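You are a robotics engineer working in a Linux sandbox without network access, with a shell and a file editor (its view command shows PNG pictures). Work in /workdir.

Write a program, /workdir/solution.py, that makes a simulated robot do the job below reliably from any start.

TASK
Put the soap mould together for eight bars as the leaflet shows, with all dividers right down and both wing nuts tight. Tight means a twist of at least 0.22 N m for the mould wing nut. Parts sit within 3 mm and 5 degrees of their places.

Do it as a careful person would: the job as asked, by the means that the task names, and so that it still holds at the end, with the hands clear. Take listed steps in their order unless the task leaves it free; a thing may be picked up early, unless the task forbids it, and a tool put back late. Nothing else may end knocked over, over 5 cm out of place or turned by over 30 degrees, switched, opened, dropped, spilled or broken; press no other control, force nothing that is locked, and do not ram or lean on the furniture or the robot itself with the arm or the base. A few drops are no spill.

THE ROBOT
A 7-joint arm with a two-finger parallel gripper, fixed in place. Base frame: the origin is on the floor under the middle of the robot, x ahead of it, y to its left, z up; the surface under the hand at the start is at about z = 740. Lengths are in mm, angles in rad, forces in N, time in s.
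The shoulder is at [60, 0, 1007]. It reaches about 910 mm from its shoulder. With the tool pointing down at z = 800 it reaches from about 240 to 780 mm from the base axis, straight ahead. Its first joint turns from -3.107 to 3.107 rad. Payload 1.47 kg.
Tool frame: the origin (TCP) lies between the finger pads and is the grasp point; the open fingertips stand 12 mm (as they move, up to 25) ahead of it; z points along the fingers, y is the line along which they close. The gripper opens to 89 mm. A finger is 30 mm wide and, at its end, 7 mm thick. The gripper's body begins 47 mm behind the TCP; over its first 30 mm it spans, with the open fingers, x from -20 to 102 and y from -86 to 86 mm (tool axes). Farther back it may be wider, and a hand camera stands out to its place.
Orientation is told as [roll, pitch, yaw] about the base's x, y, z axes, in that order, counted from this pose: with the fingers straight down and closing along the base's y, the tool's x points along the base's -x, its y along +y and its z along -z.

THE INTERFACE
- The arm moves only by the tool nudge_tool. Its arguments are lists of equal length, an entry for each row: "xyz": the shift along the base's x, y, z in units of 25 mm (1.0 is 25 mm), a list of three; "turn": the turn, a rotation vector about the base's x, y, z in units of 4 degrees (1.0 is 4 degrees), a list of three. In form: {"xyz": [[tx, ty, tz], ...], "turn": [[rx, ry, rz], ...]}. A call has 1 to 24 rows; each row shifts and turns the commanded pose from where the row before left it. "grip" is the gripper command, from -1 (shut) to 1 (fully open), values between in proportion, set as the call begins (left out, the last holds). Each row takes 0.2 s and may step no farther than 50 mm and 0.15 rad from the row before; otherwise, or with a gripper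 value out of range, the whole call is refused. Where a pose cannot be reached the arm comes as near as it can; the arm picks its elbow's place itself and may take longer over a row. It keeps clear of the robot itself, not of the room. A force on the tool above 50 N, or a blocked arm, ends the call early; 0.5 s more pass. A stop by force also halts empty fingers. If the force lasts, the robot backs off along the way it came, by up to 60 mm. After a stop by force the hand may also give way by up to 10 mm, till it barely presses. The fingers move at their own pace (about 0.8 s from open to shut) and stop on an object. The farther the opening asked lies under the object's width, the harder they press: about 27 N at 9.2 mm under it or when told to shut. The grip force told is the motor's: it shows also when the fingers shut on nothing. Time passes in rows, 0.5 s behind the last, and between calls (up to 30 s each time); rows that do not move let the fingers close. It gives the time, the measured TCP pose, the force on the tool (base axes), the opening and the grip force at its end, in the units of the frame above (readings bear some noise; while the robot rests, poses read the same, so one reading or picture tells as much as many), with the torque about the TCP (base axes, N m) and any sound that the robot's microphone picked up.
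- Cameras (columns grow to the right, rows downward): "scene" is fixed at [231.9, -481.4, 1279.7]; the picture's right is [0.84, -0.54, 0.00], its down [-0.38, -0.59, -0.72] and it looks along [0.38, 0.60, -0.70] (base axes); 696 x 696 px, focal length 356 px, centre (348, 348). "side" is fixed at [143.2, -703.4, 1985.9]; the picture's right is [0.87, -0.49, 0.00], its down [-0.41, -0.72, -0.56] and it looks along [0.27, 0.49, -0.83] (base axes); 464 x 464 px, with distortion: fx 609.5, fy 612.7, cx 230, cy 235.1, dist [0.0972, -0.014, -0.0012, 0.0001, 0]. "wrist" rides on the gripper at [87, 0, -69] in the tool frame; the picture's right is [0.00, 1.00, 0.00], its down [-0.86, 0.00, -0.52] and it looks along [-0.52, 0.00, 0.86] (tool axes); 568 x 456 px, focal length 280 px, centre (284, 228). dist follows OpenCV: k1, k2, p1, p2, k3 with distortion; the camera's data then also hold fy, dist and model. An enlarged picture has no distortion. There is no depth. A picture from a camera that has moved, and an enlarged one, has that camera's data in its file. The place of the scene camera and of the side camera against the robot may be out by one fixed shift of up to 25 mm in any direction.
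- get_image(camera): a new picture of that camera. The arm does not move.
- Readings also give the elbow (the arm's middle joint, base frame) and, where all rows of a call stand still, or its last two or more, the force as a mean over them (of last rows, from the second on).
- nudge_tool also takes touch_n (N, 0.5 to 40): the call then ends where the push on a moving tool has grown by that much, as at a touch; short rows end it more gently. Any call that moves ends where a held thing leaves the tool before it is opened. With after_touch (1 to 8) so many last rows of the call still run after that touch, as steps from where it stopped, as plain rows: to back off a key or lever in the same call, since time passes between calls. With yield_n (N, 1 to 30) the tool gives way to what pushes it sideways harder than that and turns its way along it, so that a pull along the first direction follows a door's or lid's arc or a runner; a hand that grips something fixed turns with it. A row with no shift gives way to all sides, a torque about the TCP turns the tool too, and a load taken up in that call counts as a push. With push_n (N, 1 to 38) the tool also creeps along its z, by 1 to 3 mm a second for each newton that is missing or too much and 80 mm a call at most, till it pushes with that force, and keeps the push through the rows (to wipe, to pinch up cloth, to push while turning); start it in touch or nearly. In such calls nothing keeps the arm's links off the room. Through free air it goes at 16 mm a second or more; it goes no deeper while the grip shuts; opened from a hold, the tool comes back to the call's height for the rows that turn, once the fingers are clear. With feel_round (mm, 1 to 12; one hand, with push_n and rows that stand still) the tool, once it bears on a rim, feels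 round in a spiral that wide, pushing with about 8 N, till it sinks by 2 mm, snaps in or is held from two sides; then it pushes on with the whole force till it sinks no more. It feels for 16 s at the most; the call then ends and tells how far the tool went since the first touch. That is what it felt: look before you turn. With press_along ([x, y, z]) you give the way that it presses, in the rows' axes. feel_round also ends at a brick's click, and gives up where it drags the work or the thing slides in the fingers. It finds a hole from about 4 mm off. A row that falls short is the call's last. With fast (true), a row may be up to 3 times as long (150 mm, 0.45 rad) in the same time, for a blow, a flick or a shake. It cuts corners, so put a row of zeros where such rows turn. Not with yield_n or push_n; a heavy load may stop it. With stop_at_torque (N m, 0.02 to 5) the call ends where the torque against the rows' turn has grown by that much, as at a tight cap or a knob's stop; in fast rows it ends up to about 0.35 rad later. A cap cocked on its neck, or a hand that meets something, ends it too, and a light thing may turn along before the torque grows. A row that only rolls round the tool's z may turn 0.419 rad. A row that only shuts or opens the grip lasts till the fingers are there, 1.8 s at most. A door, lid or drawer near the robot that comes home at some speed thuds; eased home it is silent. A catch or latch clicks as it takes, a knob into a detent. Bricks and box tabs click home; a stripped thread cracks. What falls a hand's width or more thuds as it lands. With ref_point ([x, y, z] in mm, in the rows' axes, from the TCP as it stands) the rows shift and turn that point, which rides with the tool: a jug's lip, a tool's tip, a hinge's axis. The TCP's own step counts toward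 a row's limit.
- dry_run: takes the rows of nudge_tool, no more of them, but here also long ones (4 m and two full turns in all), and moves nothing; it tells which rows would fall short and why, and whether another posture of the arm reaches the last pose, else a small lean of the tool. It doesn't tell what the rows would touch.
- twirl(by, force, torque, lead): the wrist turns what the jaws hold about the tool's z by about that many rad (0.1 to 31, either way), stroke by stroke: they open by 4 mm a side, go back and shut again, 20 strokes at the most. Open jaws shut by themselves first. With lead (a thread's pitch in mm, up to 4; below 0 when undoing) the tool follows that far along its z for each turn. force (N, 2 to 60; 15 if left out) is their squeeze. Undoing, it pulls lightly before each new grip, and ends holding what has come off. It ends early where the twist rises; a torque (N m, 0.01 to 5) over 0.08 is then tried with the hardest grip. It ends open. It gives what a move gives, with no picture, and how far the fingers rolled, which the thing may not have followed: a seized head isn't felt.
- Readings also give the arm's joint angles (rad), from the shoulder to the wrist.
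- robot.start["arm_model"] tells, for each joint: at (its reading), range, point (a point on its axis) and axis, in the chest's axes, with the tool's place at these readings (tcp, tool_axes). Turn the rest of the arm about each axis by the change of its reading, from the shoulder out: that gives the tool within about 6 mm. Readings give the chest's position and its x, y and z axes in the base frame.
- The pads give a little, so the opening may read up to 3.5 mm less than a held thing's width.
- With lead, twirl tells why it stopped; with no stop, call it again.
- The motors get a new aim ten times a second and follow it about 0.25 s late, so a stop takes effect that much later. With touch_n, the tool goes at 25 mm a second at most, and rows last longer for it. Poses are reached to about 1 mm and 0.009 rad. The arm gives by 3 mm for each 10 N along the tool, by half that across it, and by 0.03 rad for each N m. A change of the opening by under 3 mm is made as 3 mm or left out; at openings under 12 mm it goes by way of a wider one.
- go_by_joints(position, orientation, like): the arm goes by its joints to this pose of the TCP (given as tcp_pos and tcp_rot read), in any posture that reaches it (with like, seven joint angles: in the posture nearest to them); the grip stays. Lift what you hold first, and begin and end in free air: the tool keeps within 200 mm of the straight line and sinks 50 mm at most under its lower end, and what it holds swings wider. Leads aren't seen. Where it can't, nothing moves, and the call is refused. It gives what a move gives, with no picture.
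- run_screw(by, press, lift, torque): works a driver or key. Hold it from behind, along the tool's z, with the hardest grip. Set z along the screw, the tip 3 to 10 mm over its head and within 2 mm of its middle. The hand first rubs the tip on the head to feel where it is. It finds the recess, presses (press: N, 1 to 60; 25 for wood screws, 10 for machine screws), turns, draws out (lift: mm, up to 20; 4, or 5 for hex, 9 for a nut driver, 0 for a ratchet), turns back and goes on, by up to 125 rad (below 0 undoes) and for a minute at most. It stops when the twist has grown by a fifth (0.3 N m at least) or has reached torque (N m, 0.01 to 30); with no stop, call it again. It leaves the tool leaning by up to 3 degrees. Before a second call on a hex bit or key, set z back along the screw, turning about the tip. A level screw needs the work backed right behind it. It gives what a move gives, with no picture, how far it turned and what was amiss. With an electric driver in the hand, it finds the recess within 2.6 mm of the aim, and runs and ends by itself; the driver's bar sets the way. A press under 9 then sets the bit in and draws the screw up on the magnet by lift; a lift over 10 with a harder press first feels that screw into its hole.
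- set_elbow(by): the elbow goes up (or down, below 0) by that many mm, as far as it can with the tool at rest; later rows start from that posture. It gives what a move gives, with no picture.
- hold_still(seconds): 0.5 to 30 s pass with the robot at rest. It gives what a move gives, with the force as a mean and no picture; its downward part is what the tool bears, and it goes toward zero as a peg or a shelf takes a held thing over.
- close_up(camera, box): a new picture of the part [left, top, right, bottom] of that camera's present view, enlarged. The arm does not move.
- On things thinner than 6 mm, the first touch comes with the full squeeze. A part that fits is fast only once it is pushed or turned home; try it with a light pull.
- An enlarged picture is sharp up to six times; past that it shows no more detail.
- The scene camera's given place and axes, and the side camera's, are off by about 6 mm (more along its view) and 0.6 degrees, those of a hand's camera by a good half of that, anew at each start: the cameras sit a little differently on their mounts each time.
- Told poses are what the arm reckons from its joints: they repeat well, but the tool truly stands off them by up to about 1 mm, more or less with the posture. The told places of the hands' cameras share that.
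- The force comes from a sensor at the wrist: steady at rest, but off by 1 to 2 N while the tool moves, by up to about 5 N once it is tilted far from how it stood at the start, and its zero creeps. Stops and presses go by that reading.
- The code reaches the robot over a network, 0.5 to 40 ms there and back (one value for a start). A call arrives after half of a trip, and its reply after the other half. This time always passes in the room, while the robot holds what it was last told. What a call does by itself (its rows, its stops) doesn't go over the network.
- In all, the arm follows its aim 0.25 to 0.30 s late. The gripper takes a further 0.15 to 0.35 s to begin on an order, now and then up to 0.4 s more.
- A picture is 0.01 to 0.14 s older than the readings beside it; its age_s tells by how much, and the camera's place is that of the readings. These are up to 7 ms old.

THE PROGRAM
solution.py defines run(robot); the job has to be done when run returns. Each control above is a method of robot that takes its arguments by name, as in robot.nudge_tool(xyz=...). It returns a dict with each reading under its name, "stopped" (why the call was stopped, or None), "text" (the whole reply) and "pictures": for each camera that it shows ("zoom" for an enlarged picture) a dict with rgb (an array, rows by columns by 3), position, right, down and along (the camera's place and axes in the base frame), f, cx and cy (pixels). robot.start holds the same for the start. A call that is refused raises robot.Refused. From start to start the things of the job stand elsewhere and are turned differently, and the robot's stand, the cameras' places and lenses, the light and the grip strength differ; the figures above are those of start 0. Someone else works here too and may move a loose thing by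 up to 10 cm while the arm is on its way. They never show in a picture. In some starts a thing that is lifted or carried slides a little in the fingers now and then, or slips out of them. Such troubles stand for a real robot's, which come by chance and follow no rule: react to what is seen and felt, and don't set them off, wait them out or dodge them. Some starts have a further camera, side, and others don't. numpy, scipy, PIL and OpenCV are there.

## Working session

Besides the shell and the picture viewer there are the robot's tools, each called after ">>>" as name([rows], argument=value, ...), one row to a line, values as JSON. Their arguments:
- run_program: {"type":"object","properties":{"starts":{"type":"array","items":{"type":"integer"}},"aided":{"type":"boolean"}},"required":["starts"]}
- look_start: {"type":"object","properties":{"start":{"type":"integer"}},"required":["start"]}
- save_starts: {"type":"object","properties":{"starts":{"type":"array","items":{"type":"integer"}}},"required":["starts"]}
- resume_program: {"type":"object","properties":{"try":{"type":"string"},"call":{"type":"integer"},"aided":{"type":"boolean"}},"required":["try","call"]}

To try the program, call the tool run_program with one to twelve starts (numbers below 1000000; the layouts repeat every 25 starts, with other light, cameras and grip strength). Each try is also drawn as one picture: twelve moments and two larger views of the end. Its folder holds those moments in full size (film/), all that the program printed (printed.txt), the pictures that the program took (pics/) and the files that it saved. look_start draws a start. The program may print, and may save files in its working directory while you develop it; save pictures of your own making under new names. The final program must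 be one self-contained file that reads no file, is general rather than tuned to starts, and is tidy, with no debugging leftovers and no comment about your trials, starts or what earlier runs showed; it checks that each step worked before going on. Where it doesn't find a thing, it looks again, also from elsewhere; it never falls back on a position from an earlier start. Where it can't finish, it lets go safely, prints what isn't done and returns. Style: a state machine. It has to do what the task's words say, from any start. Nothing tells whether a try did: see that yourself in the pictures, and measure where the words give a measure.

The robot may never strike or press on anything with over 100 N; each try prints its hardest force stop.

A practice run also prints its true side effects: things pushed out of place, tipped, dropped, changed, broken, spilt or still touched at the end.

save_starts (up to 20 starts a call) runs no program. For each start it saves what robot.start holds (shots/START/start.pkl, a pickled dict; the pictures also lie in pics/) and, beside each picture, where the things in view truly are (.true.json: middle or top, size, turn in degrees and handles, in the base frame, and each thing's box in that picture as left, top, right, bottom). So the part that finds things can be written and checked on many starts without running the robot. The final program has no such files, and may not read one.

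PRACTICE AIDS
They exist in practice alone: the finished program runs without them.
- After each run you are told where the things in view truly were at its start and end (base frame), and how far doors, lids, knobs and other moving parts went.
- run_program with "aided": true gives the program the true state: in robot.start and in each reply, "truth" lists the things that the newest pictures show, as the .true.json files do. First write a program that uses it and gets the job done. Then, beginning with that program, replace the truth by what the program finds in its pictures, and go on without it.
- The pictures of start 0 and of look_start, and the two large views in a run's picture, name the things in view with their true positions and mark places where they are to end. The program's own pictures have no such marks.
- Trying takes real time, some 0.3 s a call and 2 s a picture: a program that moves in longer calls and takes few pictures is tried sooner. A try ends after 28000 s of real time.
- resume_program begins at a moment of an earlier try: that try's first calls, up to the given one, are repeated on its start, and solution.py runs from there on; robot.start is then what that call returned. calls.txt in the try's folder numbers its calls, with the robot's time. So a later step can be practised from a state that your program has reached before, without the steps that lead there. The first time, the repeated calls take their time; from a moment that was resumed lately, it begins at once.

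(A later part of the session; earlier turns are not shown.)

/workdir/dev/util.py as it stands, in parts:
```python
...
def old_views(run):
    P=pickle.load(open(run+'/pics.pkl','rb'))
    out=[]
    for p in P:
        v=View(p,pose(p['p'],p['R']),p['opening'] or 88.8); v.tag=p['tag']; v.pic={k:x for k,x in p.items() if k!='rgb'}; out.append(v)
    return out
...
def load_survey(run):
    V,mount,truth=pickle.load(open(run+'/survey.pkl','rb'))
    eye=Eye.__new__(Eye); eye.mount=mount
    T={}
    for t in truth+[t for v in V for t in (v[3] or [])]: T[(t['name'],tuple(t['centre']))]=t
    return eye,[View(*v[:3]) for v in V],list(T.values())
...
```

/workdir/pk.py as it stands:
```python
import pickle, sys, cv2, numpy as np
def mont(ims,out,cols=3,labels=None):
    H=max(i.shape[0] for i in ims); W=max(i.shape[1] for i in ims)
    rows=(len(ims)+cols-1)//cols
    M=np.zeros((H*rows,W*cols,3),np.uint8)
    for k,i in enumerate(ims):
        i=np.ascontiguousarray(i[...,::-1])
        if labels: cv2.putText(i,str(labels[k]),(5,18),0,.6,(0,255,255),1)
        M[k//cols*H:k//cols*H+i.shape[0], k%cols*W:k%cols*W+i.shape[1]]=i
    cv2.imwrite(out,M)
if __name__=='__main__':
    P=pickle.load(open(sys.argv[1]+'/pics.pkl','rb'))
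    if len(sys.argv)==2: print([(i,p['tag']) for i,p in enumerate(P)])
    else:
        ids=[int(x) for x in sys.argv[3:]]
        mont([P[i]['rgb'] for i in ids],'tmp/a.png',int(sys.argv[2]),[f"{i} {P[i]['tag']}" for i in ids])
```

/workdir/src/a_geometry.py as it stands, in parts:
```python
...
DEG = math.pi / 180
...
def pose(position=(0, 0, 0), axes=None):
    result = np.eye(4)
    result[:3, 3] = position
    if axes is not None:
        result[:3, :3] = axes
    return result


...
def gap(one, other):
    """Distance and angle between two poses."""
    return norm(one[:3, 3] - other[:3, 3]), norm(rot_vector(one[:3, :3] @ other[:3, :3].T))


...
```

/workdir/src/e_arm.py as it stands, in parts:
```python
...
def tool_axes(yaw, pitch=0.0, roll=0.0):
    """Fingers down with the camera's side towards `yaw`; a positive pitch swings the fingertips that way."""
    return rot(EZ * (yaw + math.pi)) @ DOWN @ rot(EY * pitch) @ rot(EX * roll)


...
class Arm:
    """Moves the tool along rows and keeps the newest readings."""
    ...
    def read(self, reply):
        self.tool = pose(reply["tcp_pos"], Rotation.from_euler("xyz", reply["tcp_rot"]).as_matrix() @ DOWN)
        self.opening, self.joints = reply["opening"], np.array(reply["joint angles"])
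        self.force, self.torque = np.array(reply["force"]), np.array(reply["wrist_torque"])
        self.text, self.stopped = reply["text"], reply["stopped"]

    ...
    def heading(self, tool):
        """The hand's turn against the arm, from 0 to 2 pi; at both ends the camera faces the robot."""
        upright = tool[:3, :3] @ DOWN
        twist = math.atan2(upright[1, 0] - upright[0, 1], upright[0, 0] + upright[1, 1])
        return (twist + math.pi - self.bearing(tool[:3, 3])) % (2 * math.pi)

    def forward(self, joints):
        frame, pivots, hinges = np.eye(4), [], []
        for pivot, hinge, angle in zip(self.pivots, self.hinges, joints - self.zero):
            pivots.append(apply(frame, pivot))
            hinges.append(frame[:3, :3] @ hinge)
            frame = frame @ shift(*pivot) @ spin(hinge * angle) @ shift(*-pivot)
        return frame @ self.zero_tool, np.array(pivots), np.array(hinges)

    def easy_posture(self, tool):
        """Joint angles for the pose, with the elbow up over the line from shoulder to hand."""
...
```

```bash
cd /workdir && cat src/c_fit.py src/e_arm.py
```

```text
# ---------------------------------------------------------------- pictures and edge fitting

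KEY_CHANNEL = {"wood": (1.0, 0.2, -0.35), "dull wood": (1.3, 0.0, -0.8), "white": (0.2, 0.3, 0.5),
               "teal": (-1.2, 0.9, 0.7)}


class View:
    """One picture of the wrist camera, with the pose of the tool."""

    def __init__(self, picture, tool, opening):
        self.f, self.cx, self.cy = picture["f"], picture["cx"], picture["cy"]
        rgb = np.asarray(picture["rgb"], np.float32)
        if picture.get("dist") is not None:
            given = np.array([[self.f, 0, self.cx - 0.5], [0, picture.get("fy", self.f), self.cy - 0.5], [0, 0, 1]])
            ideal = given.copy()
            ideal[1, 1] = self.f
            rgb = cv2.undistort(rgb, given, np.array(picture["dist"], float), None, ideal)
        self.rgb = rgb
        self.height, self.width = rgb.shape[:2]
        self.tool, self.opening = tool, opening
        self._keys = {}

    def key(self, colour):
        """The picture in the one channel that shows a part's lit face best."""
        if colour not in self._keys:
            self._keys[colour] = cv2.GaussianBlur(self.rgb @ np.float32(KEY_CHANNEL[colour]), (0, 0), 0.7)
        return self._keys[colour]

    def pixels(self, in_camera):
        depth = np.maximum(in_camera[..., 2:], 1e-3)
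        return self.f * in_camera[..., :2] / depth + (self.cx - 0.5, self.cy - 0.5)

    def inside(self, pixels, margin=0):
        return np.all((pixels > margin) & (pixels < (self.width - 1 - margin, self.height - 1 - margin)), axis=-1)

    def frame_of(self, body):
        return self.tool @ body.pose if body.held else body.pose


def hidden(points, eye, frame, solids):
    """Which of the points have one of the boxes (given in `frame`) between them and the eye."""
    local = inv(frame)
    start = apply(local, eye)
    ray = apply(local, points) - start
    ray[np.abs(ray) < 1e-9] = 1e-9
    cuts = (solids - start)[None] / ray[:, None, None]
    enter, leave = cuts.min(axis=2).max(axis=2), cuts.max(axis=2).min(axis=2)
    return np.any((enter < leave) & (enter < 1) & (leave > 0), axis=1)


def sample(image, pixels):
    pixels = np.float32(pixels)
    return cv2.remap(image, pixels[..., 0], pixels[..., 1], cv2.INTER_LINEAR, borderMode=cv2.BORDER_REPLICATE)


def nudged(frame, change):
    return frame @ pose(change[:3], rot(change[3:]))


def change_between(frame, other):
    step = inv(frame) @ other
    return np.r_[step[:3, 3], rot_vector(step[:3, :3])]


def slack(x, y, z, roll, pitch, yaw):
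    """How far a pose may be off along and round its own axes (mm and degrees)."""
    return np.array([x, y, z, roll * DEG, pitch * DEG, yaw * DEG])


@dataclass
class Match:
    """How well a body's edges were found: of those in sight, how many and what share."""
    seen: int = 0
    found: int = 0

    @property
    def share(self):
        return self.found / max(self.seen, 1)


class Eye:
    """The wrist camera: fits the edges of known shapes to its pictures."""

    def __init__(self, picture, tool):
        axes = np.array([picture["right"], picture["down"], picture["along"]], float).T
        self.mount = inv(tool) @ pose(picture["position"], Rotation.from_matrix(axes).as_matrix())

    def camera(self, view):
        return view.tool @ self.mount

    def project(self, view, points):
        return view.pixels(apply(inv(self.camera(view)), points))

    def on_level(self, view, pixels, z):
        """Where the rays through the pixels meet the height z."""
        camera = self.camera(view)
        pixels = np.asarray(pixels, float)
        rays = np.concatenate([(pixels - (view.cx - 0.5, view.cy - 0.5)) / view.f,
                               np.ones(pixels.shape[:-1] + (1,))], axis=-1) @ camera[:3, :3].T
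        return camera[:3, 3] + rays * (z - camera[2, 3]) / rays[..., 2:]

    def edges_in_sight(self, view, camera, body, others):
        """Edge points of the body's upward faces that the camera sees, and the way out of the face there."""
        frame, shape = view.frame_of(body), body.shape
        axes, eye = frame[:3, :3], camera[:3, 3]
        a_is_up = shape.face_a @ axes[2] > shape.face_b @ axes[2]
        lit = np.where(a_is_up[:, None], shape.face_a, shape.face_b) @ axes.T
        out = np.where(a_is_up[:, None], shape.face_b, shape.face_a) @ axes.T
        points = apply(frame, shape.points)
        level = np.abs(np.sum(lit * (points - apply(frame, shape.bounds.mean(axis=0))), axis=1))
        outermost = level > np.abs(lit @ axes) @ shape.size / 2 - 0.1
        keep = (lit[:, 2] > 0.7) & outermost & (np.sum(lit * unit(eye - points), axis=1) > 0.15)
        in_camera = apply(inv(camera), points)
        keep &= (in_camera[:, 2] > 20) & view.inside(view.pixels(in_camera), 4)
        index = np.flatnonzero(keep)
        blockers = [(view.frame_of(other), other.shape.solids) for other in others if other is not body]
        blockers.append((view.tool, finger_boxes(view.opening) + box(-1, 1, -0.3, 0.3, -1, 1)))
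        for step in (-1.0, 1.2):
            for blocker in blockers + [(frame, shape.solids)]:
                if len(index):
                    index = index[~hidden(points[index] + 0.3 * lit[index] + step * out[index], eye, *blocker)]
        return points[index], shape.ways[index] @ axes.T, out[index]

    def measure(self, view, camera, body, others, reach):
        """Looks across each edge, `reach` mm to either side, for the step from the lit face to its surroundings."""
        points, ways, out = self.edges_in_sight(view, camera, body, others)
        if not len(points):
            return None
        to_camera = inv(camera)
        in_camera = apply(to_camera, points)
        pixels = view.pixels(in_camera)
        along = unit(view.pixels(apply(to_camera, points + 0.5 * ways)) - pixels)
        across = along[:, ::-1] * (1, -1)
        outward = np.sum(across * (view.pixels(apply(to_camera, points + 0.5 * out)) - pixels), axis=1)
        across *= np.sign(outward)[:, None]
        scale = view.f / in_camera[:, 2]
        span = np.maximum(reach * scale, 2.0)
        steps = np.arange(-math.ceil(span.max()) - 2, math.ceil(span.max()) + 2.1, 0.5)
        line = pixels[:, None] + across[:, None] * steps[None, :, None]
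        image = view.key(body.shape.colour)
        profile = sum(sample(image, line + along[:, None] * side) for side in (-0.8, 0, 0.8)) / 3
        fall = np.zeros_like(profile)
        fall[:, 2:-2] = (profile[:, :-4] - profile[:, 4:]) / 2
        peak = (fall >= np.roll(fall, 1, 1)) & (fall > np.roll(fall, -1, 1)) & (np.abs(steps) <= span[:, None])
        merit = np.where(peak, np.sqrt(np.maximum(fall, 0)) * np.exp(-0.5 * (steps / span[:, None]) ** 2), 0)
        best = np.clip(merit.argmax(axis=1), 1, len(steps) - 2)
        before, at, after = (fall[np.arange(len(best)), best + k] for k in (-1, 0, 1))
        offset = steps[best] + 0.25 * (before - after) / np.minimum(before - 2 * at + after, -1e-6)
        strength = np.where(merit.max(axis=1) > 0, np.clip((at - 1.5) / 5, 0, 1), 0)
        slope = np.c_[across, -np.sum(across * in_camera[:, :2], axis=1) / in_camera[:, 2]] * scale[:, None]
        return points, in_camera, slope, np.where(strength > 0, offset, 0), strength, scale

    def fit(self, views, free, others=(), reaches=(3, 1.5, 0.8, 0.6), mount_slack=None):
        """Moves the bodies in `free` (each with its slack) onto their edges in the views.

        With `mount_slack` the camera's seat on the hand is fitted too. Gives a Match for each body.
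        """
        bodies = list(free)
        everything = bodies + [body for body in others if body not in free]
        first_view = len(bodies) + 1
        drift = slack(0.25, 0.25, 0.25, 0.03, 0.03, 0.03) if len(views) > 1 else np.full(6, 1e-6)
        slacks = np.concatenate([free[body] for body in bodies]
                                + [np.full(6, 1e-6) if mount_slack is None else mount_slack] + [drift] * len(views))
        priors = [body.pose.copy() for body in bodies] + [self.mount.copy()] + [np.eye(4)] * len(views)
        state = [frame.copy() for frame in priors]
        matches = {}
        for reach in reaches:
            rows, offsets, weights, scales, owners = [], [], [], [], []
            for v, view in enumerate(views):
                camera = view.tool @ state[len(bodies)] @ state[first_view + v]
                for b, body in enumerate(bodies):
                    measured = self.measure(view, camera, body, everything, reach)
                    if measured is None:
                        continue
                    points, in_camera, slope, offset, strength, scale = measured
                    frame = view.frame_of(body)
                    in_body = slope @ camera[:3, :3].T @ frame[:3, :3]
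                    by_camera = -np.c_[slope, np.cross(in_camera, slope)]
                    row = np.zeros((len(points), len(state), 6))
                    row[:, b] = np.c_[in_body, np.cross(apply(inv(frame), points), in_body)]
                    row[:, len(bodies)] = by_camera
                    row[:, first_view + v] = 0 if body.held else by_camera
                    rows.append(row.reshape(len(points), -1) * slacks)
                    offsets.append(offset)
                    weights.append(strength)
                    scales.append(scale)
                    owners.append(np.full(len(points), b))
            if not rows:
                return {body: Match() for body in bodies}
            rows, offsets, weights, scales, owners = map(np.concatenate, (rows, offsets, weights, scales, owners))
            so_far = np.concatenate([change_between(*pair) for pair in zip(priors, state)]) / slacks
            noise = np.hypot(0.35, 0.15 * scales)
            step, rest = np.zeros(len(slacks)), offsets
            for tolerance in (1.0, 0.7, 0.5, 0.35, 0.25, 0.25):
                limit = np.maximum(tolerance * reach * scales, 1.2 * noise)
                weight = weights / (1 + (rest / limit) ** 2) ** 2 / (2 * noise) ** 2
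                step = np.linalg.solve(rows.T @ (rows * weight[:, None]) + np.eye(len(slacks)),
                                       rows.T @ (weight * offsets) - so_far)
                rest = offsets - rows @ step
            state = [nudged(frame, change) for frame, change in zip(state, (step * slacks).reshape(-1, 6))]
            good = (weights > 0.15) & (np.abs(rest) < 2.5 * noise)
            for b, body in enumerate(bodies):
                body.pose = state[b]
                matches[body] = Match(int(np.sum(owners == b)), int(np.sum(good & (owners == b))))
        if mount_slack is not None:
            self.mount = state[len(bodies)]
        return matches


# ---------------------------------------------------------------- the arm

DOWN = np.diag([-1.0, 1.0, -1.0])
FULL_OPENING = 88.8
CAMERA_TILT = 31.1 * DEG


def tool_axes(yaw, pitch=0.0, roll=0.0):
    """Fingers down with the camera's side towards `yaw`; a positive pitch swings the fingertips that way."""
    return rot(EZ * (yaw + math.pi)) @ DOWN @ rot(EY * pitch) @ rot(EX * roll)


class Trouble(Exception):
    """A step did not go as planned."""


class Slipped(Trouble):
    """The held thing has left the fingers."""


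class Arm:
    """Moves the tool along rows and keeps the newest readings."""

    def __init__(self, robot):
        self.robot = robot
        self.holding = False
        self.read(robot.start)
        self.aim = self.tool.copy()
        model = robot.start["arm_model"]
        chest = np.array(robot.start["chest position"], float)
        self.zero, self.limits = np.array(model["at"]), np.array(model["range"])
        self.pivots, self.hinges = np.array(model["point"]) + chest, unit(model["axis"])
        self.zero_tool = pose(np.array(model["tcp"]) + chest,
                              Rotation.from_matrix(np.array(model["tool_axes"]).T).as_matrix())
        self.shoulder, elbow, wrist = self.pivots[[1, 3, 5]]
        self.length = norm(elbow - self.shoulder) + norm(wrist - elbow)
        in_tool = apply(inv(self.zero_tool), wrist)
        self.wrist_back, self.wrist_aside = -in_tool[2], norm(in_tool[:2])

    def read(self, reply):
        self.tool = pose(reply["tcp_pos"], Rotation.from_euler("xyz", reply["tcp_rot"]).as_matrix() @ DOWN)
        self.opening, self.joints = reply["opening"], np.array(reply["joint angles"])
        self.force, self.torque = np.array(reply["force"]), np.array(reply["wrist_torque"])
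        self.text, self.stopped = reply["text"], reply["stopped"]

    # -- what the arm can do

    def spare_reach(self, tool):
        """By how much the arm is short of being stretched, or of being folded up, at this pose."""
        fingers = tool[:3, 2]
        to_wrist = tool[:3, 3] - self.wrist_back * fingers - self.shoulder
        along = to_wrist @ fingers
        stretch = math.hypot(along, norm(to_wrist - along * fingers) - self.wrist_aside)
        return min(self.length - stretch, stretch - 140, norm(to_wrist[:2]) - 150)

    def bearing(self, point):
        return math.atan2(point[1] - self.shoulder[1], point[0] - self.shoulder[0])

    def heading(self, tool):
        """The hand's turn against the arm, from 0 to 2 pi; at both ends the camera faces the robot."""
        upright = tool[:3, :3] @ DOWN
        twist = math.atan2(upright[1, 0] - upright[0, 1], upright[0, 0] + upright[1, 1])
        return (twist + math.pi - self.bearing(tool[:3, 3])) % (2 * math.pi)

    def forward(self, joints):
        frame, pivots, hinges = np.eye(4), [], []
        for pivot, hinge, angle in zip(self.pivots, self.hinges, joints - self.zero):
            pivots.append(apply(frame, pivot))
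            hinges.append(frame[:3, :3] @ hinge)
            frame = frame @ shift(*pivot) @ spin(hinge * angle) @ shift(*-pivot)
        return frame @ self.zero_tool, np.array(pivots), np.array(hinges)

    def easy_posture(self, tool):
        """Joint angles for the pose, with the elbow up over the line from shoulder to hand."""
        joints = np.array([self.bearing(tool[:3, 3]), 0.1, 0, 1.9, 0, 1.2, math.pi - self.heading(tool)])
        freedom = np.array([1, 1, 0.15, 1, 1, 1, 1])
        for _ in range(60):
            reached, pivots, hinges = self.forward(joints)
            error = np.r_[tool[:3, 3] - reached[:3, 3], 300 * rot_vector(tool[:3, :3] @ reached[:3, :3].T)]
            if norm(error) < 0.5:
                break
            slope = np.r_[np.cross(hinges, reached[:3, 3] - pivots).T, 300 * hinges.T] * freedom
            step = freedom * (slope.T @ np.linalg.solve(slope @ slope.T + 50 * np.eye(6), error))
            joints = np.clip(joints + step * min(1, 0.4 / np.abs(step).max()), *self.limits.T)
        return joints

    # -- moving

    @staticmethod
    def rows(start, poses):
        pairs = list(zip([start] + poses, poses))
        return {"xyz": [((b[:3, 3] - a[:3, 3]) / 25).tolist() for a, b in pairs],
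                "turn": [(rot_vector(b[:3, :3] @ a[:3, :3].T) / (4 * DEG)).tolist() for a, b in pairs]}

    def follow(self, poses, **options):
        """Sends one row for each pose. Gives False where the way was ended early."""
        for first in range(0, len(poses), 24):
            start, part = self.aim, poses[first:first + 24]
            self.read(self.robot.nudge_tool(**self.rows(start, part), **options))
            self.aim = part[-1].copy()
            if self.stopped:
                on_way = [blend(a, b, s) for a, b in zip([start] + part, part) for s in np.linspace(0, 1, 21)]
                nearest = min(on_way, key=lambda frame: np.dot(gap(frame, self.tool), (1, 100)))
                self.aim = nearest if np.dot(gap(nearest, self.tool), (1, 100)) < 3 else self.tool.copy()
            if self.holding and self.opening < 1.2:
                raise Slipped("the fingers have shut on nothing")
            if self.stopped:
                return False
        return True

    def between(self, start, target, step=40.0, turn=0.12):
        distance, angle = gap(start, target)
        count = max(1, math.ceil(max(distance / step, angle / turn)))
        return [blend(start, target, (k + 1) / count) for k in range(count)]

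    def line(self, *targets, step=40.0, turn=0.12, **options):
        poses = []
        for start, target in zip((self.aim,) + targets, targets):
            poses += self.between(start, target, step, turn)
        return self.follow(poses, **options)

    def jump(self, target):
        """Goes by the joints, into the easy posture."""
        orientation = Rotation.from_matrix(target[:3, :3] @ DOWN).as_euler("xyz")
        self.read(self.robot.go_by_joints(position=target[:3, 3].tolist(), orientation=orientation.tolist(),
                                          like=self.easy_posture(target).tolist()))
        self.aim = self.tool.copy() if self.stopped else target.copy()

    def grip(self, opening):
        self.follow([self.aim], grip=float(np.clip(2 * opening / FULL_OPENING - 1, -1, 1)))

    def rest(self, seconds=0.5):
        self.read(self.robot.hold_still(seconds=seconds))

    def look(self, window=None):
        """A picture of the wrist camera, or an enlarged one of a window of it."""
        if window is None:
            picture = self.robot.get_image(camera="wrist")["pictures"]["wrist"]
        else:
            picture = self.robot.close_up(camera="wrist", box=[int(edge) for edge in window])["pictures"]["zoom"]
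        return View(picture, self.tool.copy(), self.opening)
```

```bash
cd /workdir && cat src/d_find.py dev/util.py dev/x4.py dev/t8.py
```

```text
# ---------------------------------------------------------------- finding things on the table

def outline_mask(eye, view, frame, solids, grow=0):
    """The pixels that the boxes cover."""
    mask = np.zeros((view.height, view.width), np.uint8)
    to_camera = inv(eye.camera(view)) @ frame
    for solid in solids:
        points = apply(to_camera, corners(solid + box(-grow, grow, -grow, grow, -grow, grow)))
        if points[:, 2].max() > 10:
            points[:, 2] = np.maximum(points[:, 2], 10)
            cv2.fillConvexPoly(mask, cv2.convexHull(np.int32(np.round(view.pixels(points)))), 1)
    return mask > 0


def balanced(view):
    """The picture in units of its commonest colour, which from above is that of the table."""
    return view.rgb / np.maximum(np.median(view.rgb[::3, ::3].reshape(-1, 3), axis=0), 1)


class Chart:
    """Several views laid over each other on a level grid; rows run along x, columns along y."""

    def __init__(self, eye, views, area, cell):
        self.eye, self.views, self.cell = eye, views, cell
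        self.origin = area[0, :2]
        self.grid = np.stack(np.meshgrid(*(np.arange(*area[:, k], cell) for k in (0, 1)), indexing="ij"), axis=-1)
        self.colours = [balanced(view) for view in views]
        self.clear = [~outline_mask(eye, view, view.tool, np.r_[finger_boxes(view.opening), HAND_BOXES[:1]], 3)
                      for view in views]

    def layers(self, z, images, masks=None):
        """Each view's image at the height z, with the cells that the view covers."""
        points = np.concatenate([self.grid, np.full(self.grid.shape[:2] + (1,), z)], axis=-1)
        for view, image, mask in zip(self.views, images, masks or self.clear):
            pixels = self.eye.project(view, points)
            yield sample(image, pixels), view.inside(pixels, 2) & (sample(np.float32(mask), pixels) > 0.99)

    def agreed(self, z, images, masks=None):
        """The least value that any view shows in each cell; NaN where none shows it."""
        return np.fmin.reduce([np.where(valid, layer, np.nan) for layer, valid in self.layers(z, images, masks)])

    def slopes(self, z, colour):
        """The mean, capped gradient of a key channel; only edges at the height z add up."""
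        total, count = np.zeros(self.grid.shape, np.float32), np.zeros(self.grid.shape[:2], np.float32)
        for layer, valid in self.layers(z, [image @ np.float32(KEY_CHANNEL[colour]) for image in self.colours]):
            slope = np.stack(np.gradient(cv2.GaussianBlur(layer, (0, 0), 0.8), self.cell), axis=-1)
            total += slope / (np.linalg.norm(slope, axis=-1, keepdims=True) + 0.05) * valid[..., None]
            count += valid
        return total / np.maximum(count, 1)[..., None]

    def turned(self, slopes, yaw):
        """The gradient across the direction yaw on a grid whose columns run along it, and that grid's frame."""
        along, across = np.array([math.cos(yaw), math.sin(yaw)]), np.array([-math.sin(yaw), math.cos(yaw)])
        extent = np.array(slopes.shape[:2], float)
        columns, rows = int(np.abs(along) @ extent) + 1, int(np.abs(across) @ extent) + 1
        first = extent / 2 - along * columns / 2 - across * rows / 2
        to_grid = np.c_[along, across, first]
        image = cv2.warpAffine(slopes @ np.float32(across), to_grid[::-1].copy(), (columns, rows),
                               flags=cv2.INTER_LINEAR | cv2.WARP_INVERSE_MAP)
        return image, lambda column, row: self.origin + self.cell * (to_grid @ (column, row, 1))

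    def ribbons(self, z, colour, length, width, count=8):
        """The likeliest level rectangles of this size, as poses."""
        slopes = self.slopes(z, colour)
        half, run = max(1, round(width / 2 / self.cell)), round(length / self.cell)
        found = []
        for yaw in np.arange(0, math.pi, max(1.5 * DEG, 2.5 * self.cell / length)):
            image, place = self.turned(slopes, yaw)
            image = cv2.blur(image, (max(3, run // 12), 1))
            rising, falling = (cv2.dilate(sign * image, np.ones((3, 1), np.uint8)) for sign in (1, -1))
            ribbon = np.minimum(np.roll(rising, half, 0), np.roll(falling, -half, 0)).clip(0)
            beyond, overhang = cv2.blur(ribbon, (round(16 / self.cell), 1)), round((length / 2 + 14) / self.cell)
            halves = cv2.blur(ribbon, (run // 2, 1))
            score = (np.minimum(np.roll(halves, run // 4, 1), np.roll(halves, -(run // 4), 1))
                     + cv2.blur(ribbon, (run, 1))
                     - np.maximum(np.roll(beyond, overhang, 1), np.roll(beyond, -overhang, 1))) / 2
            score = cv2.blur(score, (1, 3))
            for _ in range(count):
                _, best, _, (column, row) = cv2.minMaxLoc(score)
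                if best < 0.1:
                    break
                found.append((best, flat_pose(*place(column, row), z, yaw)))
                score[max(0, row - half - 6):row + half + 7, max(0, column - run // 2):column + run // 2] = 0
        chosen = []
        for _, frame in sorted(found, key=lambda entry: -entry[0]):
            offsets = [np.abs(apply(inv(other), frame[:3, 3])[:2]) for other in chosen]
            if len(chosen) < count and not any(np.all(offset < (length / 2, width / 2 + 8)) for offset in offsets):
                chosen.append(frame)
        return chosen

    def colour_of(self, body):
        """The typical balanced colour along the middle of the body's upper face."""
        middle = body.shape.bounds.mean(axis=0)
        up = np.round(body.pose[2, :3]) * body.shape.size / 2
        points = apply(body.pose, middle + up + np.outer(np.linspace(-0.4, 0.4, 24) * body.shape.size[0], EX))
        seen = []
        for view, image, mask in zip(self.views, self.colours, self.clear):
            pixels = self.eye.project(view, points)
            valid = view.inside(pixels, 2) & (sample(np.float32(mask), pixels[None])[0] > 0.99)
            seen += list(sample(image, pixels[None])[0][valid])
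        return np.median(seen, axis=0) if seen else np.ones(3)

    def leaflet(self):
        """The leaflet as a slanted slab, found by its long, bright lower edge; None where it is not seen."""
        slopes = self.slopes(TABLE_Z, "white") * (np.linalg.norm(self.grid, axis=-1, keepdims=True) > 600)
        run, best = round(LEAFLET.size[0] / self.cell), (0.25, None)
        for yaw in np.arange(-135, -45, 1.0) * DEG:
            image, place = self.turned(slopes, yaw)
            image = cv2.dilate(image, np.ones((3, 1), np.uint8))
            pieces = cv2.blur(image, (run // 5, 1))
            score = np.min([np.roll(pieces, k * run // 5, 1) for k in range(-2, 3)], axis=0)
            _, value, _, cell = cv2.minMaxLoc((score + cv2.blur(image, (run, 1)) * (score > 0.1)) / 2)
            if value > best[0]:
                best = value, flat_pose(*place(*cell), TABLE_Z, yaw)
        if best[1] is None:
            return None
        return Body(LEAFLET, best[1] @ spin(-EX * LEAFLET_LEAN) @ shift(0, LEAFLET.size[1] / 2, LEAFLET.size[2]))


def has_colour(name, rgb):
    red, green, blue = rgb
    if name == "teal":
        return blue > 1.15 * red
    if name == "white":
        return green > 1.25 and 0.9 < red / blue < 1.16
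    return red > 1.1 and red > 1.08 * blue and green > blue


def grooves_to_the_left(eye, views, body):
    """Above zero where the dark notches of a side or an end lie on its +y edge, as its shape has them."""
    spots = (-END_X, *CROSS_X, END_X) if body.shape is SIDE else (0.0,)
    inset, evidence = body.shape.size[1] / 2 - 1.7, 0.0
    for view, x, side in itertools.product(views, spots, (-1, 1)):
        points = apply(view.frame_of(body), [(x + dx, side * inset, 0) for dx in (0, -13, 13)])
        pixels, eye_place = eye.project(view, points), eye.camera(view)[:3, 3]
        if np.all(view.inside(pixels, 2)) and not np.any(hidden(points, eye_place, view.tool, finger_boxes(view.opening))):
            notch, *beside = sample(view.key("wood"), pixels[None])[0]
            evidence += side * max(0.0, 1 - notch / max(min(beside), 1)) * view.f / norm(points[0] - eye_place)
    return evidence


HALF_TURN = spin(EZ * math.pi)
STANDING = slack(8, 4, 3, 0.3, 1.5, 2)


def find_boards(chart, shape, heights, others=(), count=6):
    """Standing boards of this shape that the views bear out, the surest first."""
    eye, found = chart.eye, []
    for z in heights:
        for frame in chart.ribbons(z, shape.colour, *shape.size[:2], count):
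            body = Body(shape, frame)
            reaches = (8, 5, 3, 2) if shape is BASE else (4, 3, 2, 2)
            match = eye.fit(chart.views, {body: STANDING}, others, reaches)[body]
            if match.seen > 40 and match.share > 0.6 and has_colour(shape.colour, chart.colour_of(body)):
                found.append((match.share, body))
    chosen = []
    for _, body in sorted(found, key=lambda entry: -entry[0]):
        if not any(overlap(body, other) for other in chosen + list(others)):
            if shape in (SIDE, END) and grooves_to_the_left(eye, chart.views, body) < 0:
                body.pose = body.pose @ HALF_TURN
            chosen.append(body)
    return chosen


def overlap(body, other):
    """Whether a good part of the body lies inside the other one."""
    spine = body.shape.bounds.mean(axis=0) + np.outer(np.linspace(-0.5, 0.5, 21) * body.shape.size[0], EX)
    points = apply(inv(other.pose) @ body.pose, spine)
    low, high = other.shape.bounds + box(-4, 4, -4, 4, -4, 4)
    return np.mean(np.all((points > low) & (points < high), axis=1)) > 0.3


import glob, pickle, sys, time
exec(''.join(open(f).read() for f in sorted(glob.glob('/workdir/src/[a-y]_*.py'))))
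np.set_printoptions(precision=2, suppress=True, linewidth=160)
def old_views(run):
    P=pickle.load(open(run+'/pics.pkl','rb'))
    out=[]
    for p in P:
        v=View(p,pose(p['p'],p['R']),p['opening'] or 88.8); v.tag=p['tag']; v.pic={k:x for k,x in p.items() if k!='rgb'}; out.append(v)
    return out
def draw(eye,view,bodies,k=2,others=()):
    im=cv2.resize(np.clip(view.rgb,0,255).astype(np.uint8),None,fx=k,fy=k,interpolation=cv2.INTER_CUBIC)
    for b in bodies:
        pts,_,_=eye.edges_in_sight(view,eye.camera(view),b,list(bodies)+list(others))
        for u in eye.project(view,pts):
            cv2.circle(im,tuple(np.round(((u+.5)*k-.5)*8).astype(int)),8,(255,0,0),-1,cv2.LINE_AA,3)
    return im
def desc(T):
    r=Rotation.from_matrix(T[:3,:3]).as_euler('xyz')/DEG
    return '[%.2f %.2f %.2f | %.2f %.2f %.2f]'%(*T[:3,3],*r)
sys.path.insert(0,'/workdir')
from pk import mont
def load_survey(run):
    V,mount,truth=pickle.load(open(run+'/survey.pkl','rb'))
    eye=Eye.__new__(Eye); eye.mount=mount
    T={}
    for t in truth+[t for v in V for t in (v[3] or [])]: T[(t['name'],tuple(t['centre']))]=t
    return eye,[View(*v[:3]) for v in V],list(T.values())
def truth_calibrate(eye,V,T):
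    t=[t for t in T if t['name']=='soap mould base'][0]
    b=Body(BASE,flat_pose(*t['centre'][:2],760,t['yaw']*DEG))
    eye.fit(V,{b:slack(.1,.1,.1,.05,.05,1)},reaches=(9,7,5,3,2,1.5),mount_slack=slack(4,4,4,.4,.4,.4))
    return b
import pickle
def run(robot):
    arm=Arm(robot); eye=Eye(robot.start['pictures']['wrist'],arm.tool); V=[]
    print(arm.length,arm.wrist_back,arm.wrist_aside)
    arm.line(pose(np.r_[arm.tool[:2,3],1060],arm.tool[:3,:3]))
    for k,az in enumerate((-50,-25,0,25,50)):
        a=az*DEG; R=tool_axes(a,CAMERA_TILT)
        T=pose(np.array([arm.shoulder[0]+540*math.cos(a),540*math.sin(a),1190])-R@eye.mount[:3,3],R)
        if k==0: arm.jump(T)
        else: arm.line(T)
        print(az,arm.spare_reach(T),arm.joints,gap(arm.tool,T),arm.stopped)
        r=robot.get_image(camera='wrist'); V.append((r['pictures']['wrist'],arm.tool.copy(),arm.opening,r.get('truth')))
    pickle.dump((V,eye.mount,robot.start['truth']),open('survey.pkl','wb'))
    if abs(robot.start['tcp_pos'][0]-446.9)<.3 and abs(robot.start['tcp_pos'][1]-119.8)<.3:
        S=robot.start['pictures']['scene']; G=[]
        p=np.array([480,-100,1000.]); fw=unit(p-[0,0,-50]-S['position'])
        for mode in (0,1):
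            z=unit(np.cross(np.cross(fw,-EZ),fw)); 
            R=np.c_[np.cross(fw,z),fw,z] if mode==0 else np.c_[-fw,np.cross(z,-fw),z]
            try: arm.jump(pose(p,R))
            except robot.Refused as e: print(e); continue
            for o in (88.8,34,14):
                arm.grip(o)
                d=p-70*z-S['position']; u=S['cx']+S['f']*d@S['right']/(d@S['along']); v=S['cy']+S['f']*d@S['down']/(d@S['along'])
                r=robot.close_up(camera='scene',box=[int(u-110),int(v-110),int(u+110),int(v+110)]); G.append((r['pictures']['zoom'],arm.tool.copy(),arm.opening))
        pickle.dump(G,open('grip.pkl','wb'))
exec(open('/workdir/dev/util.py').read())
NAME={BASE:'soap mould base',SIDE:'long mould side',END:'short mould end',LONG_DIVIDER:'long divider',CROSS_DIVIDER:'cross divider',BAR:'teal clamp bar'}
for run in sys.argv[1:]:
    eye,V,T=load_survey(run); t0=time.time()
    area=box(170,1000,-720,760,0,0)
    coarse=Chart(eye,V,area,3.0); B=find_boards(coarse,BASE,[760],count=3)
    eye.fit(V,{B[0]:slack(10,10,.7,.1,.1,3)},reaches=(5,3,2,1.5),mount_slack=slack(3,3,3,.4,.4,.4))
    L=coarse.leaflet(); ch=Chart(eye,V,area,2.0); out=[]; known=[B[0]]
    res={BASE:B}
    for sh,hs in ((SIDE,[799]),(END,[796]),(LONG_DIVIDER,[796]),(CROSS_DIVIDER,[796]),(BAR,[760])):
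        res[sh]=find_boards(ch,sh,hs,known); known+=res[sh]
    for sh,bs in res.items():
        tr=[t for t in T if t['name']==NAME[sh]]; s=sh.name+':'
        if len(bs)!=len(tr): s+=' COUNT %d/%d'%(len(bs),len(tr))
        for b in bs:
            t=min(tr,key=lambda t:norm(b.pose[:2,3]-t['centre'][:2])); d=norm(b.pose[:2,3]-t['centre'][:2]); a=wrap(yaw_of(b.pose)-t['yaw']*DEG,2*math.pi if sh in(SIDE,END) else math.pi)/DEG
            if d>3 or abs(a)>1.5: s+=' BAD(%.0f,%.0f,%s,%s)'%(d,a,b.pose[:3,3].round(),ch.colour_of(b))
        if s[-1]!=':': out.append(s)
    lf=[(t['centre'],t['yaw']) for t in T if 'leaf' in t['name']]
    print(run[-8:],'%.1fs'%(time.time()-t0),out,None if L is None else (apply(L.pose,[0,-15,-305]).round(),round(yaw_of(L.pose)/DEG)),lf)
```

View /workdir/start0/pics/000_scene.png

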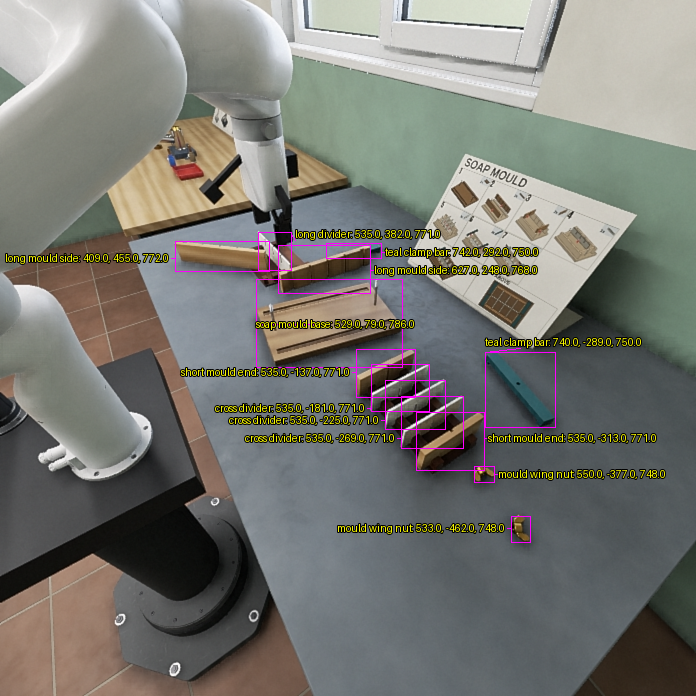

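```bash
cd /workdir && cat show_truth.py pk.py; python3 - <<'E'
exec(open('/workdir/dev/util.py').read())
for s in range(12):
    eye,V,T=load_survey('runs/006_start%d'%s)
    short={'soap mould base':'B','long mould side':'S','short mould end':'E','long divider':'L','cross divider':'C','teal clamp bar':'bar','mould wing nut':'n','soap mould leaflet':'leaf'}
    print(s,' '.join('%s(%d,%d,%d|%d)'%(short.get(t['name'],t['name']),*t['centre'],t['yaw']) for t in sorted(T,key=lambda t:short.get(t['name'],t['name']))))
print(T[0])
E
```

```text
import json, sys, pickle, glob, os
for s in map(int, sys.argv[1:]):
    things = {}
    for f in glob.glob(f'shots/{s}/pics/*.true.json'):
        for t in json.load(open(f))['things']:
            things[(t['name'], tuple(t['centre']))] = t
    st = pickle.load(open(f'shots/{s}/start.pkl','rb'))
    print('== start', s, 'tcp', st['tcp_pos'], st['tcp_rot'], 'chest', st['chest position'], list(st['pictures']), 'scene', st['pictures']['scene']['position'], st['pictures']['scene']['f'], st['pictures']['scene']['rgb'].shape, st['pictures']['wrist']['f'], st['pictures']['wrist']['rgb'].shape)
    for k,t in sorted(things.items()):
        print('   ', t['name'], t['centre'], t['size'], t['yaw'], t['tilt'], t['foot_top_z'])
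import pickle, sys, cv2, numpy as np
def mont(ims,out,cols=3,labels=None):
    H=max(i.shape[0] for i in ims); W=max(i.shape[1] for i in ims)
    rows=(len(ims)+cols-1)//cols
    M=np.zeros((H*rows,W*cols,3),np.uint8)
    for k,i in enumerate(ims):
        i=np.ascontiguousarray(i[...,::-1])
        if labels: cv2.putText(i,str(labels[k]),(5,18),0,.6,(0,255,255),1)
        M[k//cols*H:k//cols*H+i.shape[0], k%cols*W:k%cols*W+i.shape[1]]=i
    cv2.imwrite(out,M)
if __name__=='__main__':
    P=pickle.load(open(sys.argv[1]+'/pics.pkl','rb'))
    if len(sys.argv)==2: print([(i,p['tag']) for i,p in enumerate(P)])
    else:
        ids=[int(x) for x in sys.argv[3:]]
        mont([P[i]['rgb'] for i in ids],'tmp/a.png',int(sys.argv[2]),[f"{i} {P[i]['tag']}" for i in ids])
0 B(529,79,786|-11) C(535,-181,771|0) C(535,-225,771|0) C(535,-269,771|0) E(535,-137,771|-180) E(535,-313,771|0) L(535,382,771|-90) S(409,455,772|-46) S(627,248,768|178) bar(742,292,750|-3) bar(740,-289,750|76) n(533,-462,748|54) n(550,-377,748|-15)
1 B(590,-1,786|30) C(535,-231,771|0) C(535,-275,771|0) C(535,-319,771|0) E(535,-187,771|-180) E(535,-363,771|0) L(535,332,771|-90) S(729,339,768|-100) S(381,279,772|-152) bar(636,307,750|-93) bar(708,-234,750|-165) n(530,-491,748|10) n(477,-424,749|20)
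2 B(586,31,786|-87) C(535,-231,771|0) C(535,-275,771|0) C(535,-319,771|0) E(535,-187,771|-180) E(535,-363,771|0) L(535,332,771|-90) S(485,332,774|-90) S(354,214,768|-118) bar(780,247,750|19) bar(672,-227,750|-84) leaf(848,-89,873|-78) n(395,-508,748|-56) n(600,-423,748|-49)
3 B(518,84,786|178) C(585,-131,771|0) C(585,-175,771|0) C(585,-219,771|0) E(585,-87,771|-180) E(585,-263,771|0) L(585,432,771|-90) S(437,350,768|-97) S(635,432,774|90) bar(783,211,750|-17) bar(758,-153,750|70) n(597,-394,748|-18) n(597,-295,747|-167)
4 B(566,24,786|-175) C(535,-281,771|0) C(535,-325,771|0) C(535,-369,771|0) E(535,-237,771|-180) E(535,-413,771|0) L(535,282,771|-90) S(298,240,768|73) S(585,282,774|90) bar(723,340,750|-34) bar(735,-334,750|106) leaf(882,-14,873|-91) n(439,-454,748|-69) n(514,-486,748|-3)
5 B(602,12,786|-5) C(535,-231,771|0) C(535,-275,771|0) C(535,-319,771|0) E(535,-187,771|-180) E(535,-363,771|0) L(535,332,771|-90) S(435,448,768|-120) S(379,68,768|-105) bar(767,226,750|74) bar(845,-190,750|20) n(345,-333,748|177) n(398,-301,748|9)
6 B(546,3,786|89) C(535,-231,771|0) C(535,-275,771|0) C(535,-319,771|0) E(535,-187,771|-180) E(535,-363,771|0) L(535,332,771|-90) S(286,143,768|-67) S(585,332,774|90) bar(671,317,750|-74) bar(695,-182,750|103) leaf(890,112,873|-100) n(441,-416,748|148) n(583,-480,748|-19)
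7 B(395,27,786|-24) C(535,-181,771|0) C(535,-225,771|0) C(535,-269,771|0) E(535,-137,771|-180) E(535,-313,771|0) L(535,382,771|-90) S(409,212,768|-1) S(409,416,768|-119) bar(759,388,750|16) bar(722,-317,750|-124) leaf(875,35,873|-83) n(487,-409,748|-21) n(589,-387,748|143)
8 B(484,200,786|-167) C(535,-31,771|0) C(535,-75,771|0) C(535,-119,771|0) E(535,13,771|-180) E(535,-163,771|0) L(535,532,771|-90) S(402,368,768|-175) S(585,532,774|90) bar(740,408,750|56) bar(664,-96,750|73) n(319,-240,748|-46) n(731,-261,748|-88)
9 B(446,84,786|4) C(535,-181,771|0) C(535,-225,771|0) C(535,-269,771|0) E(535,-137,771|-180) E(535,-313,771|0) L(535,382,771|-90) S(435,406,768|-90) S(585,382,774|90) bar(673,317,750|-86) bar(825,-237,750|-151) leaf(881,82,873|-74) n(311,-374,748|-107) n(345,-254,748|-106)
10 B(457,117,786|-168) C(535,-131,771|0) C(535,-175,771|0) C(535,-219,771|0) E(535,-87,771|-180) E(535,-263,771|0) L(535,432,771|-90) S(392,412,768|-55) S(585,432,774|90) bar(756,399,750|-139) bar(711,-161,750|2) n(502,-363,748|96) n(684,-255,748|130)
11 B(655,-10,786|8) C(535,-231,771|0) C(535,-275,771|0) C(535,-319,771|0) E(535,-187,771|-180) E(535,-363,771|0) L(535,332,771|-90) S(406,245,768|-101) S(585,332,774|90) bar(712,243,750|-21) bar(718,-301,750|-137) leaf(933,16,873|-91) n(464,-431,748|-34) n(541,-472,749|-21)
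{'name': 'soap mould base', 'centre': [655.0, -10.0, 786.0], 'size': [292.0, 184.0, 93.0], 'yaw': 8.0, 'tilt': 0, 'foot_top_z': [740.0, 833.0]}
```

```bash
cd /workdir && cat runs/006_start0/printed.txt | head -12; python3 - <<'E'
exec(open('/workdir/dev/util.py').read())
st=pickle.load(open('shots/0/start.pkl','rb'))
class R: start=st
arm=Arm(R)
print(arm.limits.T)
for yaw in (0,45,90,135,170,190,270):
    T=pose((500,0,900),tool_axes(yaw*DEG)); j=arm.easy_posture(T)
    print(yaw,T[:3,0],round(arm.heading(T)/DEG),j,gap(arm.forward(j)[0],T))
print(st['pictures']['wrist']['position'],st['tcp_pos'])
E
```

```text
648.8463834178135 246.83526528709535 75.88729676730641
-50 224.00100826065636 [-0.906 -0.312  0.028  2.232  0.017  0.674 -0.012] (0.20415614169069873, 0.004642055443179835) None
-25 224.03528577497417 [-0.644 -0.318  0.187  2.231  0.103  0.679 -0.073] (0.3177157993001193, 0.003568287671202899) None
0 224.07752481734593 [-0.414 -0.335  0.374  2.227  0.204  0.693 -0.148] (0.6044656980956127, 0.005522454720935288) None
25 224.11980917757182 [-0.175 -0.37   0.543  2.224  0.319  0.712 -0.234] (1.1550695655215226, 0.004339041191034261) None
50 224.15421666996167 [ 0.075 -0.414  0.698  2.21   0.445  0.745 -0.323] (0.8138769640417731, 0.0031246274102317475) None
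[[-3.05 -2.02 -3.05 -0.05 -3.05 -1.66 -3.05]
 [ 3.05  2.06  3.05  3.16  3.05  3.11  3.05]]
0 [ 1. -0.  0.] 360 [ 0.   -0.01 -0.    2.26 -0.    0.89 -0.  ] (0.0013294539700773418, 4.712685041681508e-06)
45 [0.71 0.71 0.  ] 45 [-0.01 -0.01  0.    2.26  0.    0.9   3.05] (0.4108264959306973, 2.4419555698955757)
90 [0. 1. 0.] 90 [-0.   -0.01  0.    2.26  0.    0.89  3.05] (0.27886903804089097, 1.6568716101511272)
135 [-0.71  0.71  0.  ] 135 [-0.   -0.01  0.    2.26  0.    0.89  3.05] (0.14670440974277846, 0.871932694102239)
170 [-0.98  0.17  0.  ] 170 [-0.   -0.01  0.    2.26  0.    0.89  3.05] (0.04406812108799887, 0.2617217627367982)
190 [-0.98 -0.17  0.  ] 190 [ 0.   -0.01 -0.    2.26 -0.    0.89  2.97] (0.0013304303371909519, 4.7118740427313285e-06)
270 [-0. -1.  0.] 270 [ 0.   -0.01 -0.    2.26 -0.    0.89  1.57] (0.001338128090787159, 4.727531334871011e-06)
[ 360.1  118.8 1055.3] [446.9, 119.8, 985.8]
```

```bash
cd /workdir && python3 - <<'E'
exec(open('/workdir/dev/util.py').read())
ims=[]
for s in (0,3,8):
    eye,V,T=load_survey('runs/006_start%d'%s)
    ims+=[V[k].rgb.astype(np.uint8) for k in (1,2,3)]
mont(ims,'tmp/a.png',3)
V=old_views('runs/004_start0'); print([(i,v.tag) for i,v in enumerate(V)])
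E
```

```text
[(0, 'groove_full'), (1, 'groove'), (2, 'groove2'), (3, 'stud_full'), (4, 'stud'), (5, 'groove3'), (6, 'side_wide_full'), (7, 'side_wide'), (8, 'side_narrow'), (9, 'side_mid_full'), (10, 'side_mid'), (11, 'ldiv_full'), (12, 'ldiv'), (13, 'ldiv2_full'), (14, 'ldiv2'), (15, 'bar_full'), (16, 'bar'), (17, 'end_full'), (18, 'end'), (19, 'cdiv'), (20, 'nut_full'), (21, 'nut'), (22, 'nut2'), (23, 'grip1'), (24, 'gs'), (25, 'grip0.5'), (26, 'grip0'), (27, 'grip-0.5'), (28, 'grip-0.75'), (29, 'grip-1'), (30, 'gs')]
```

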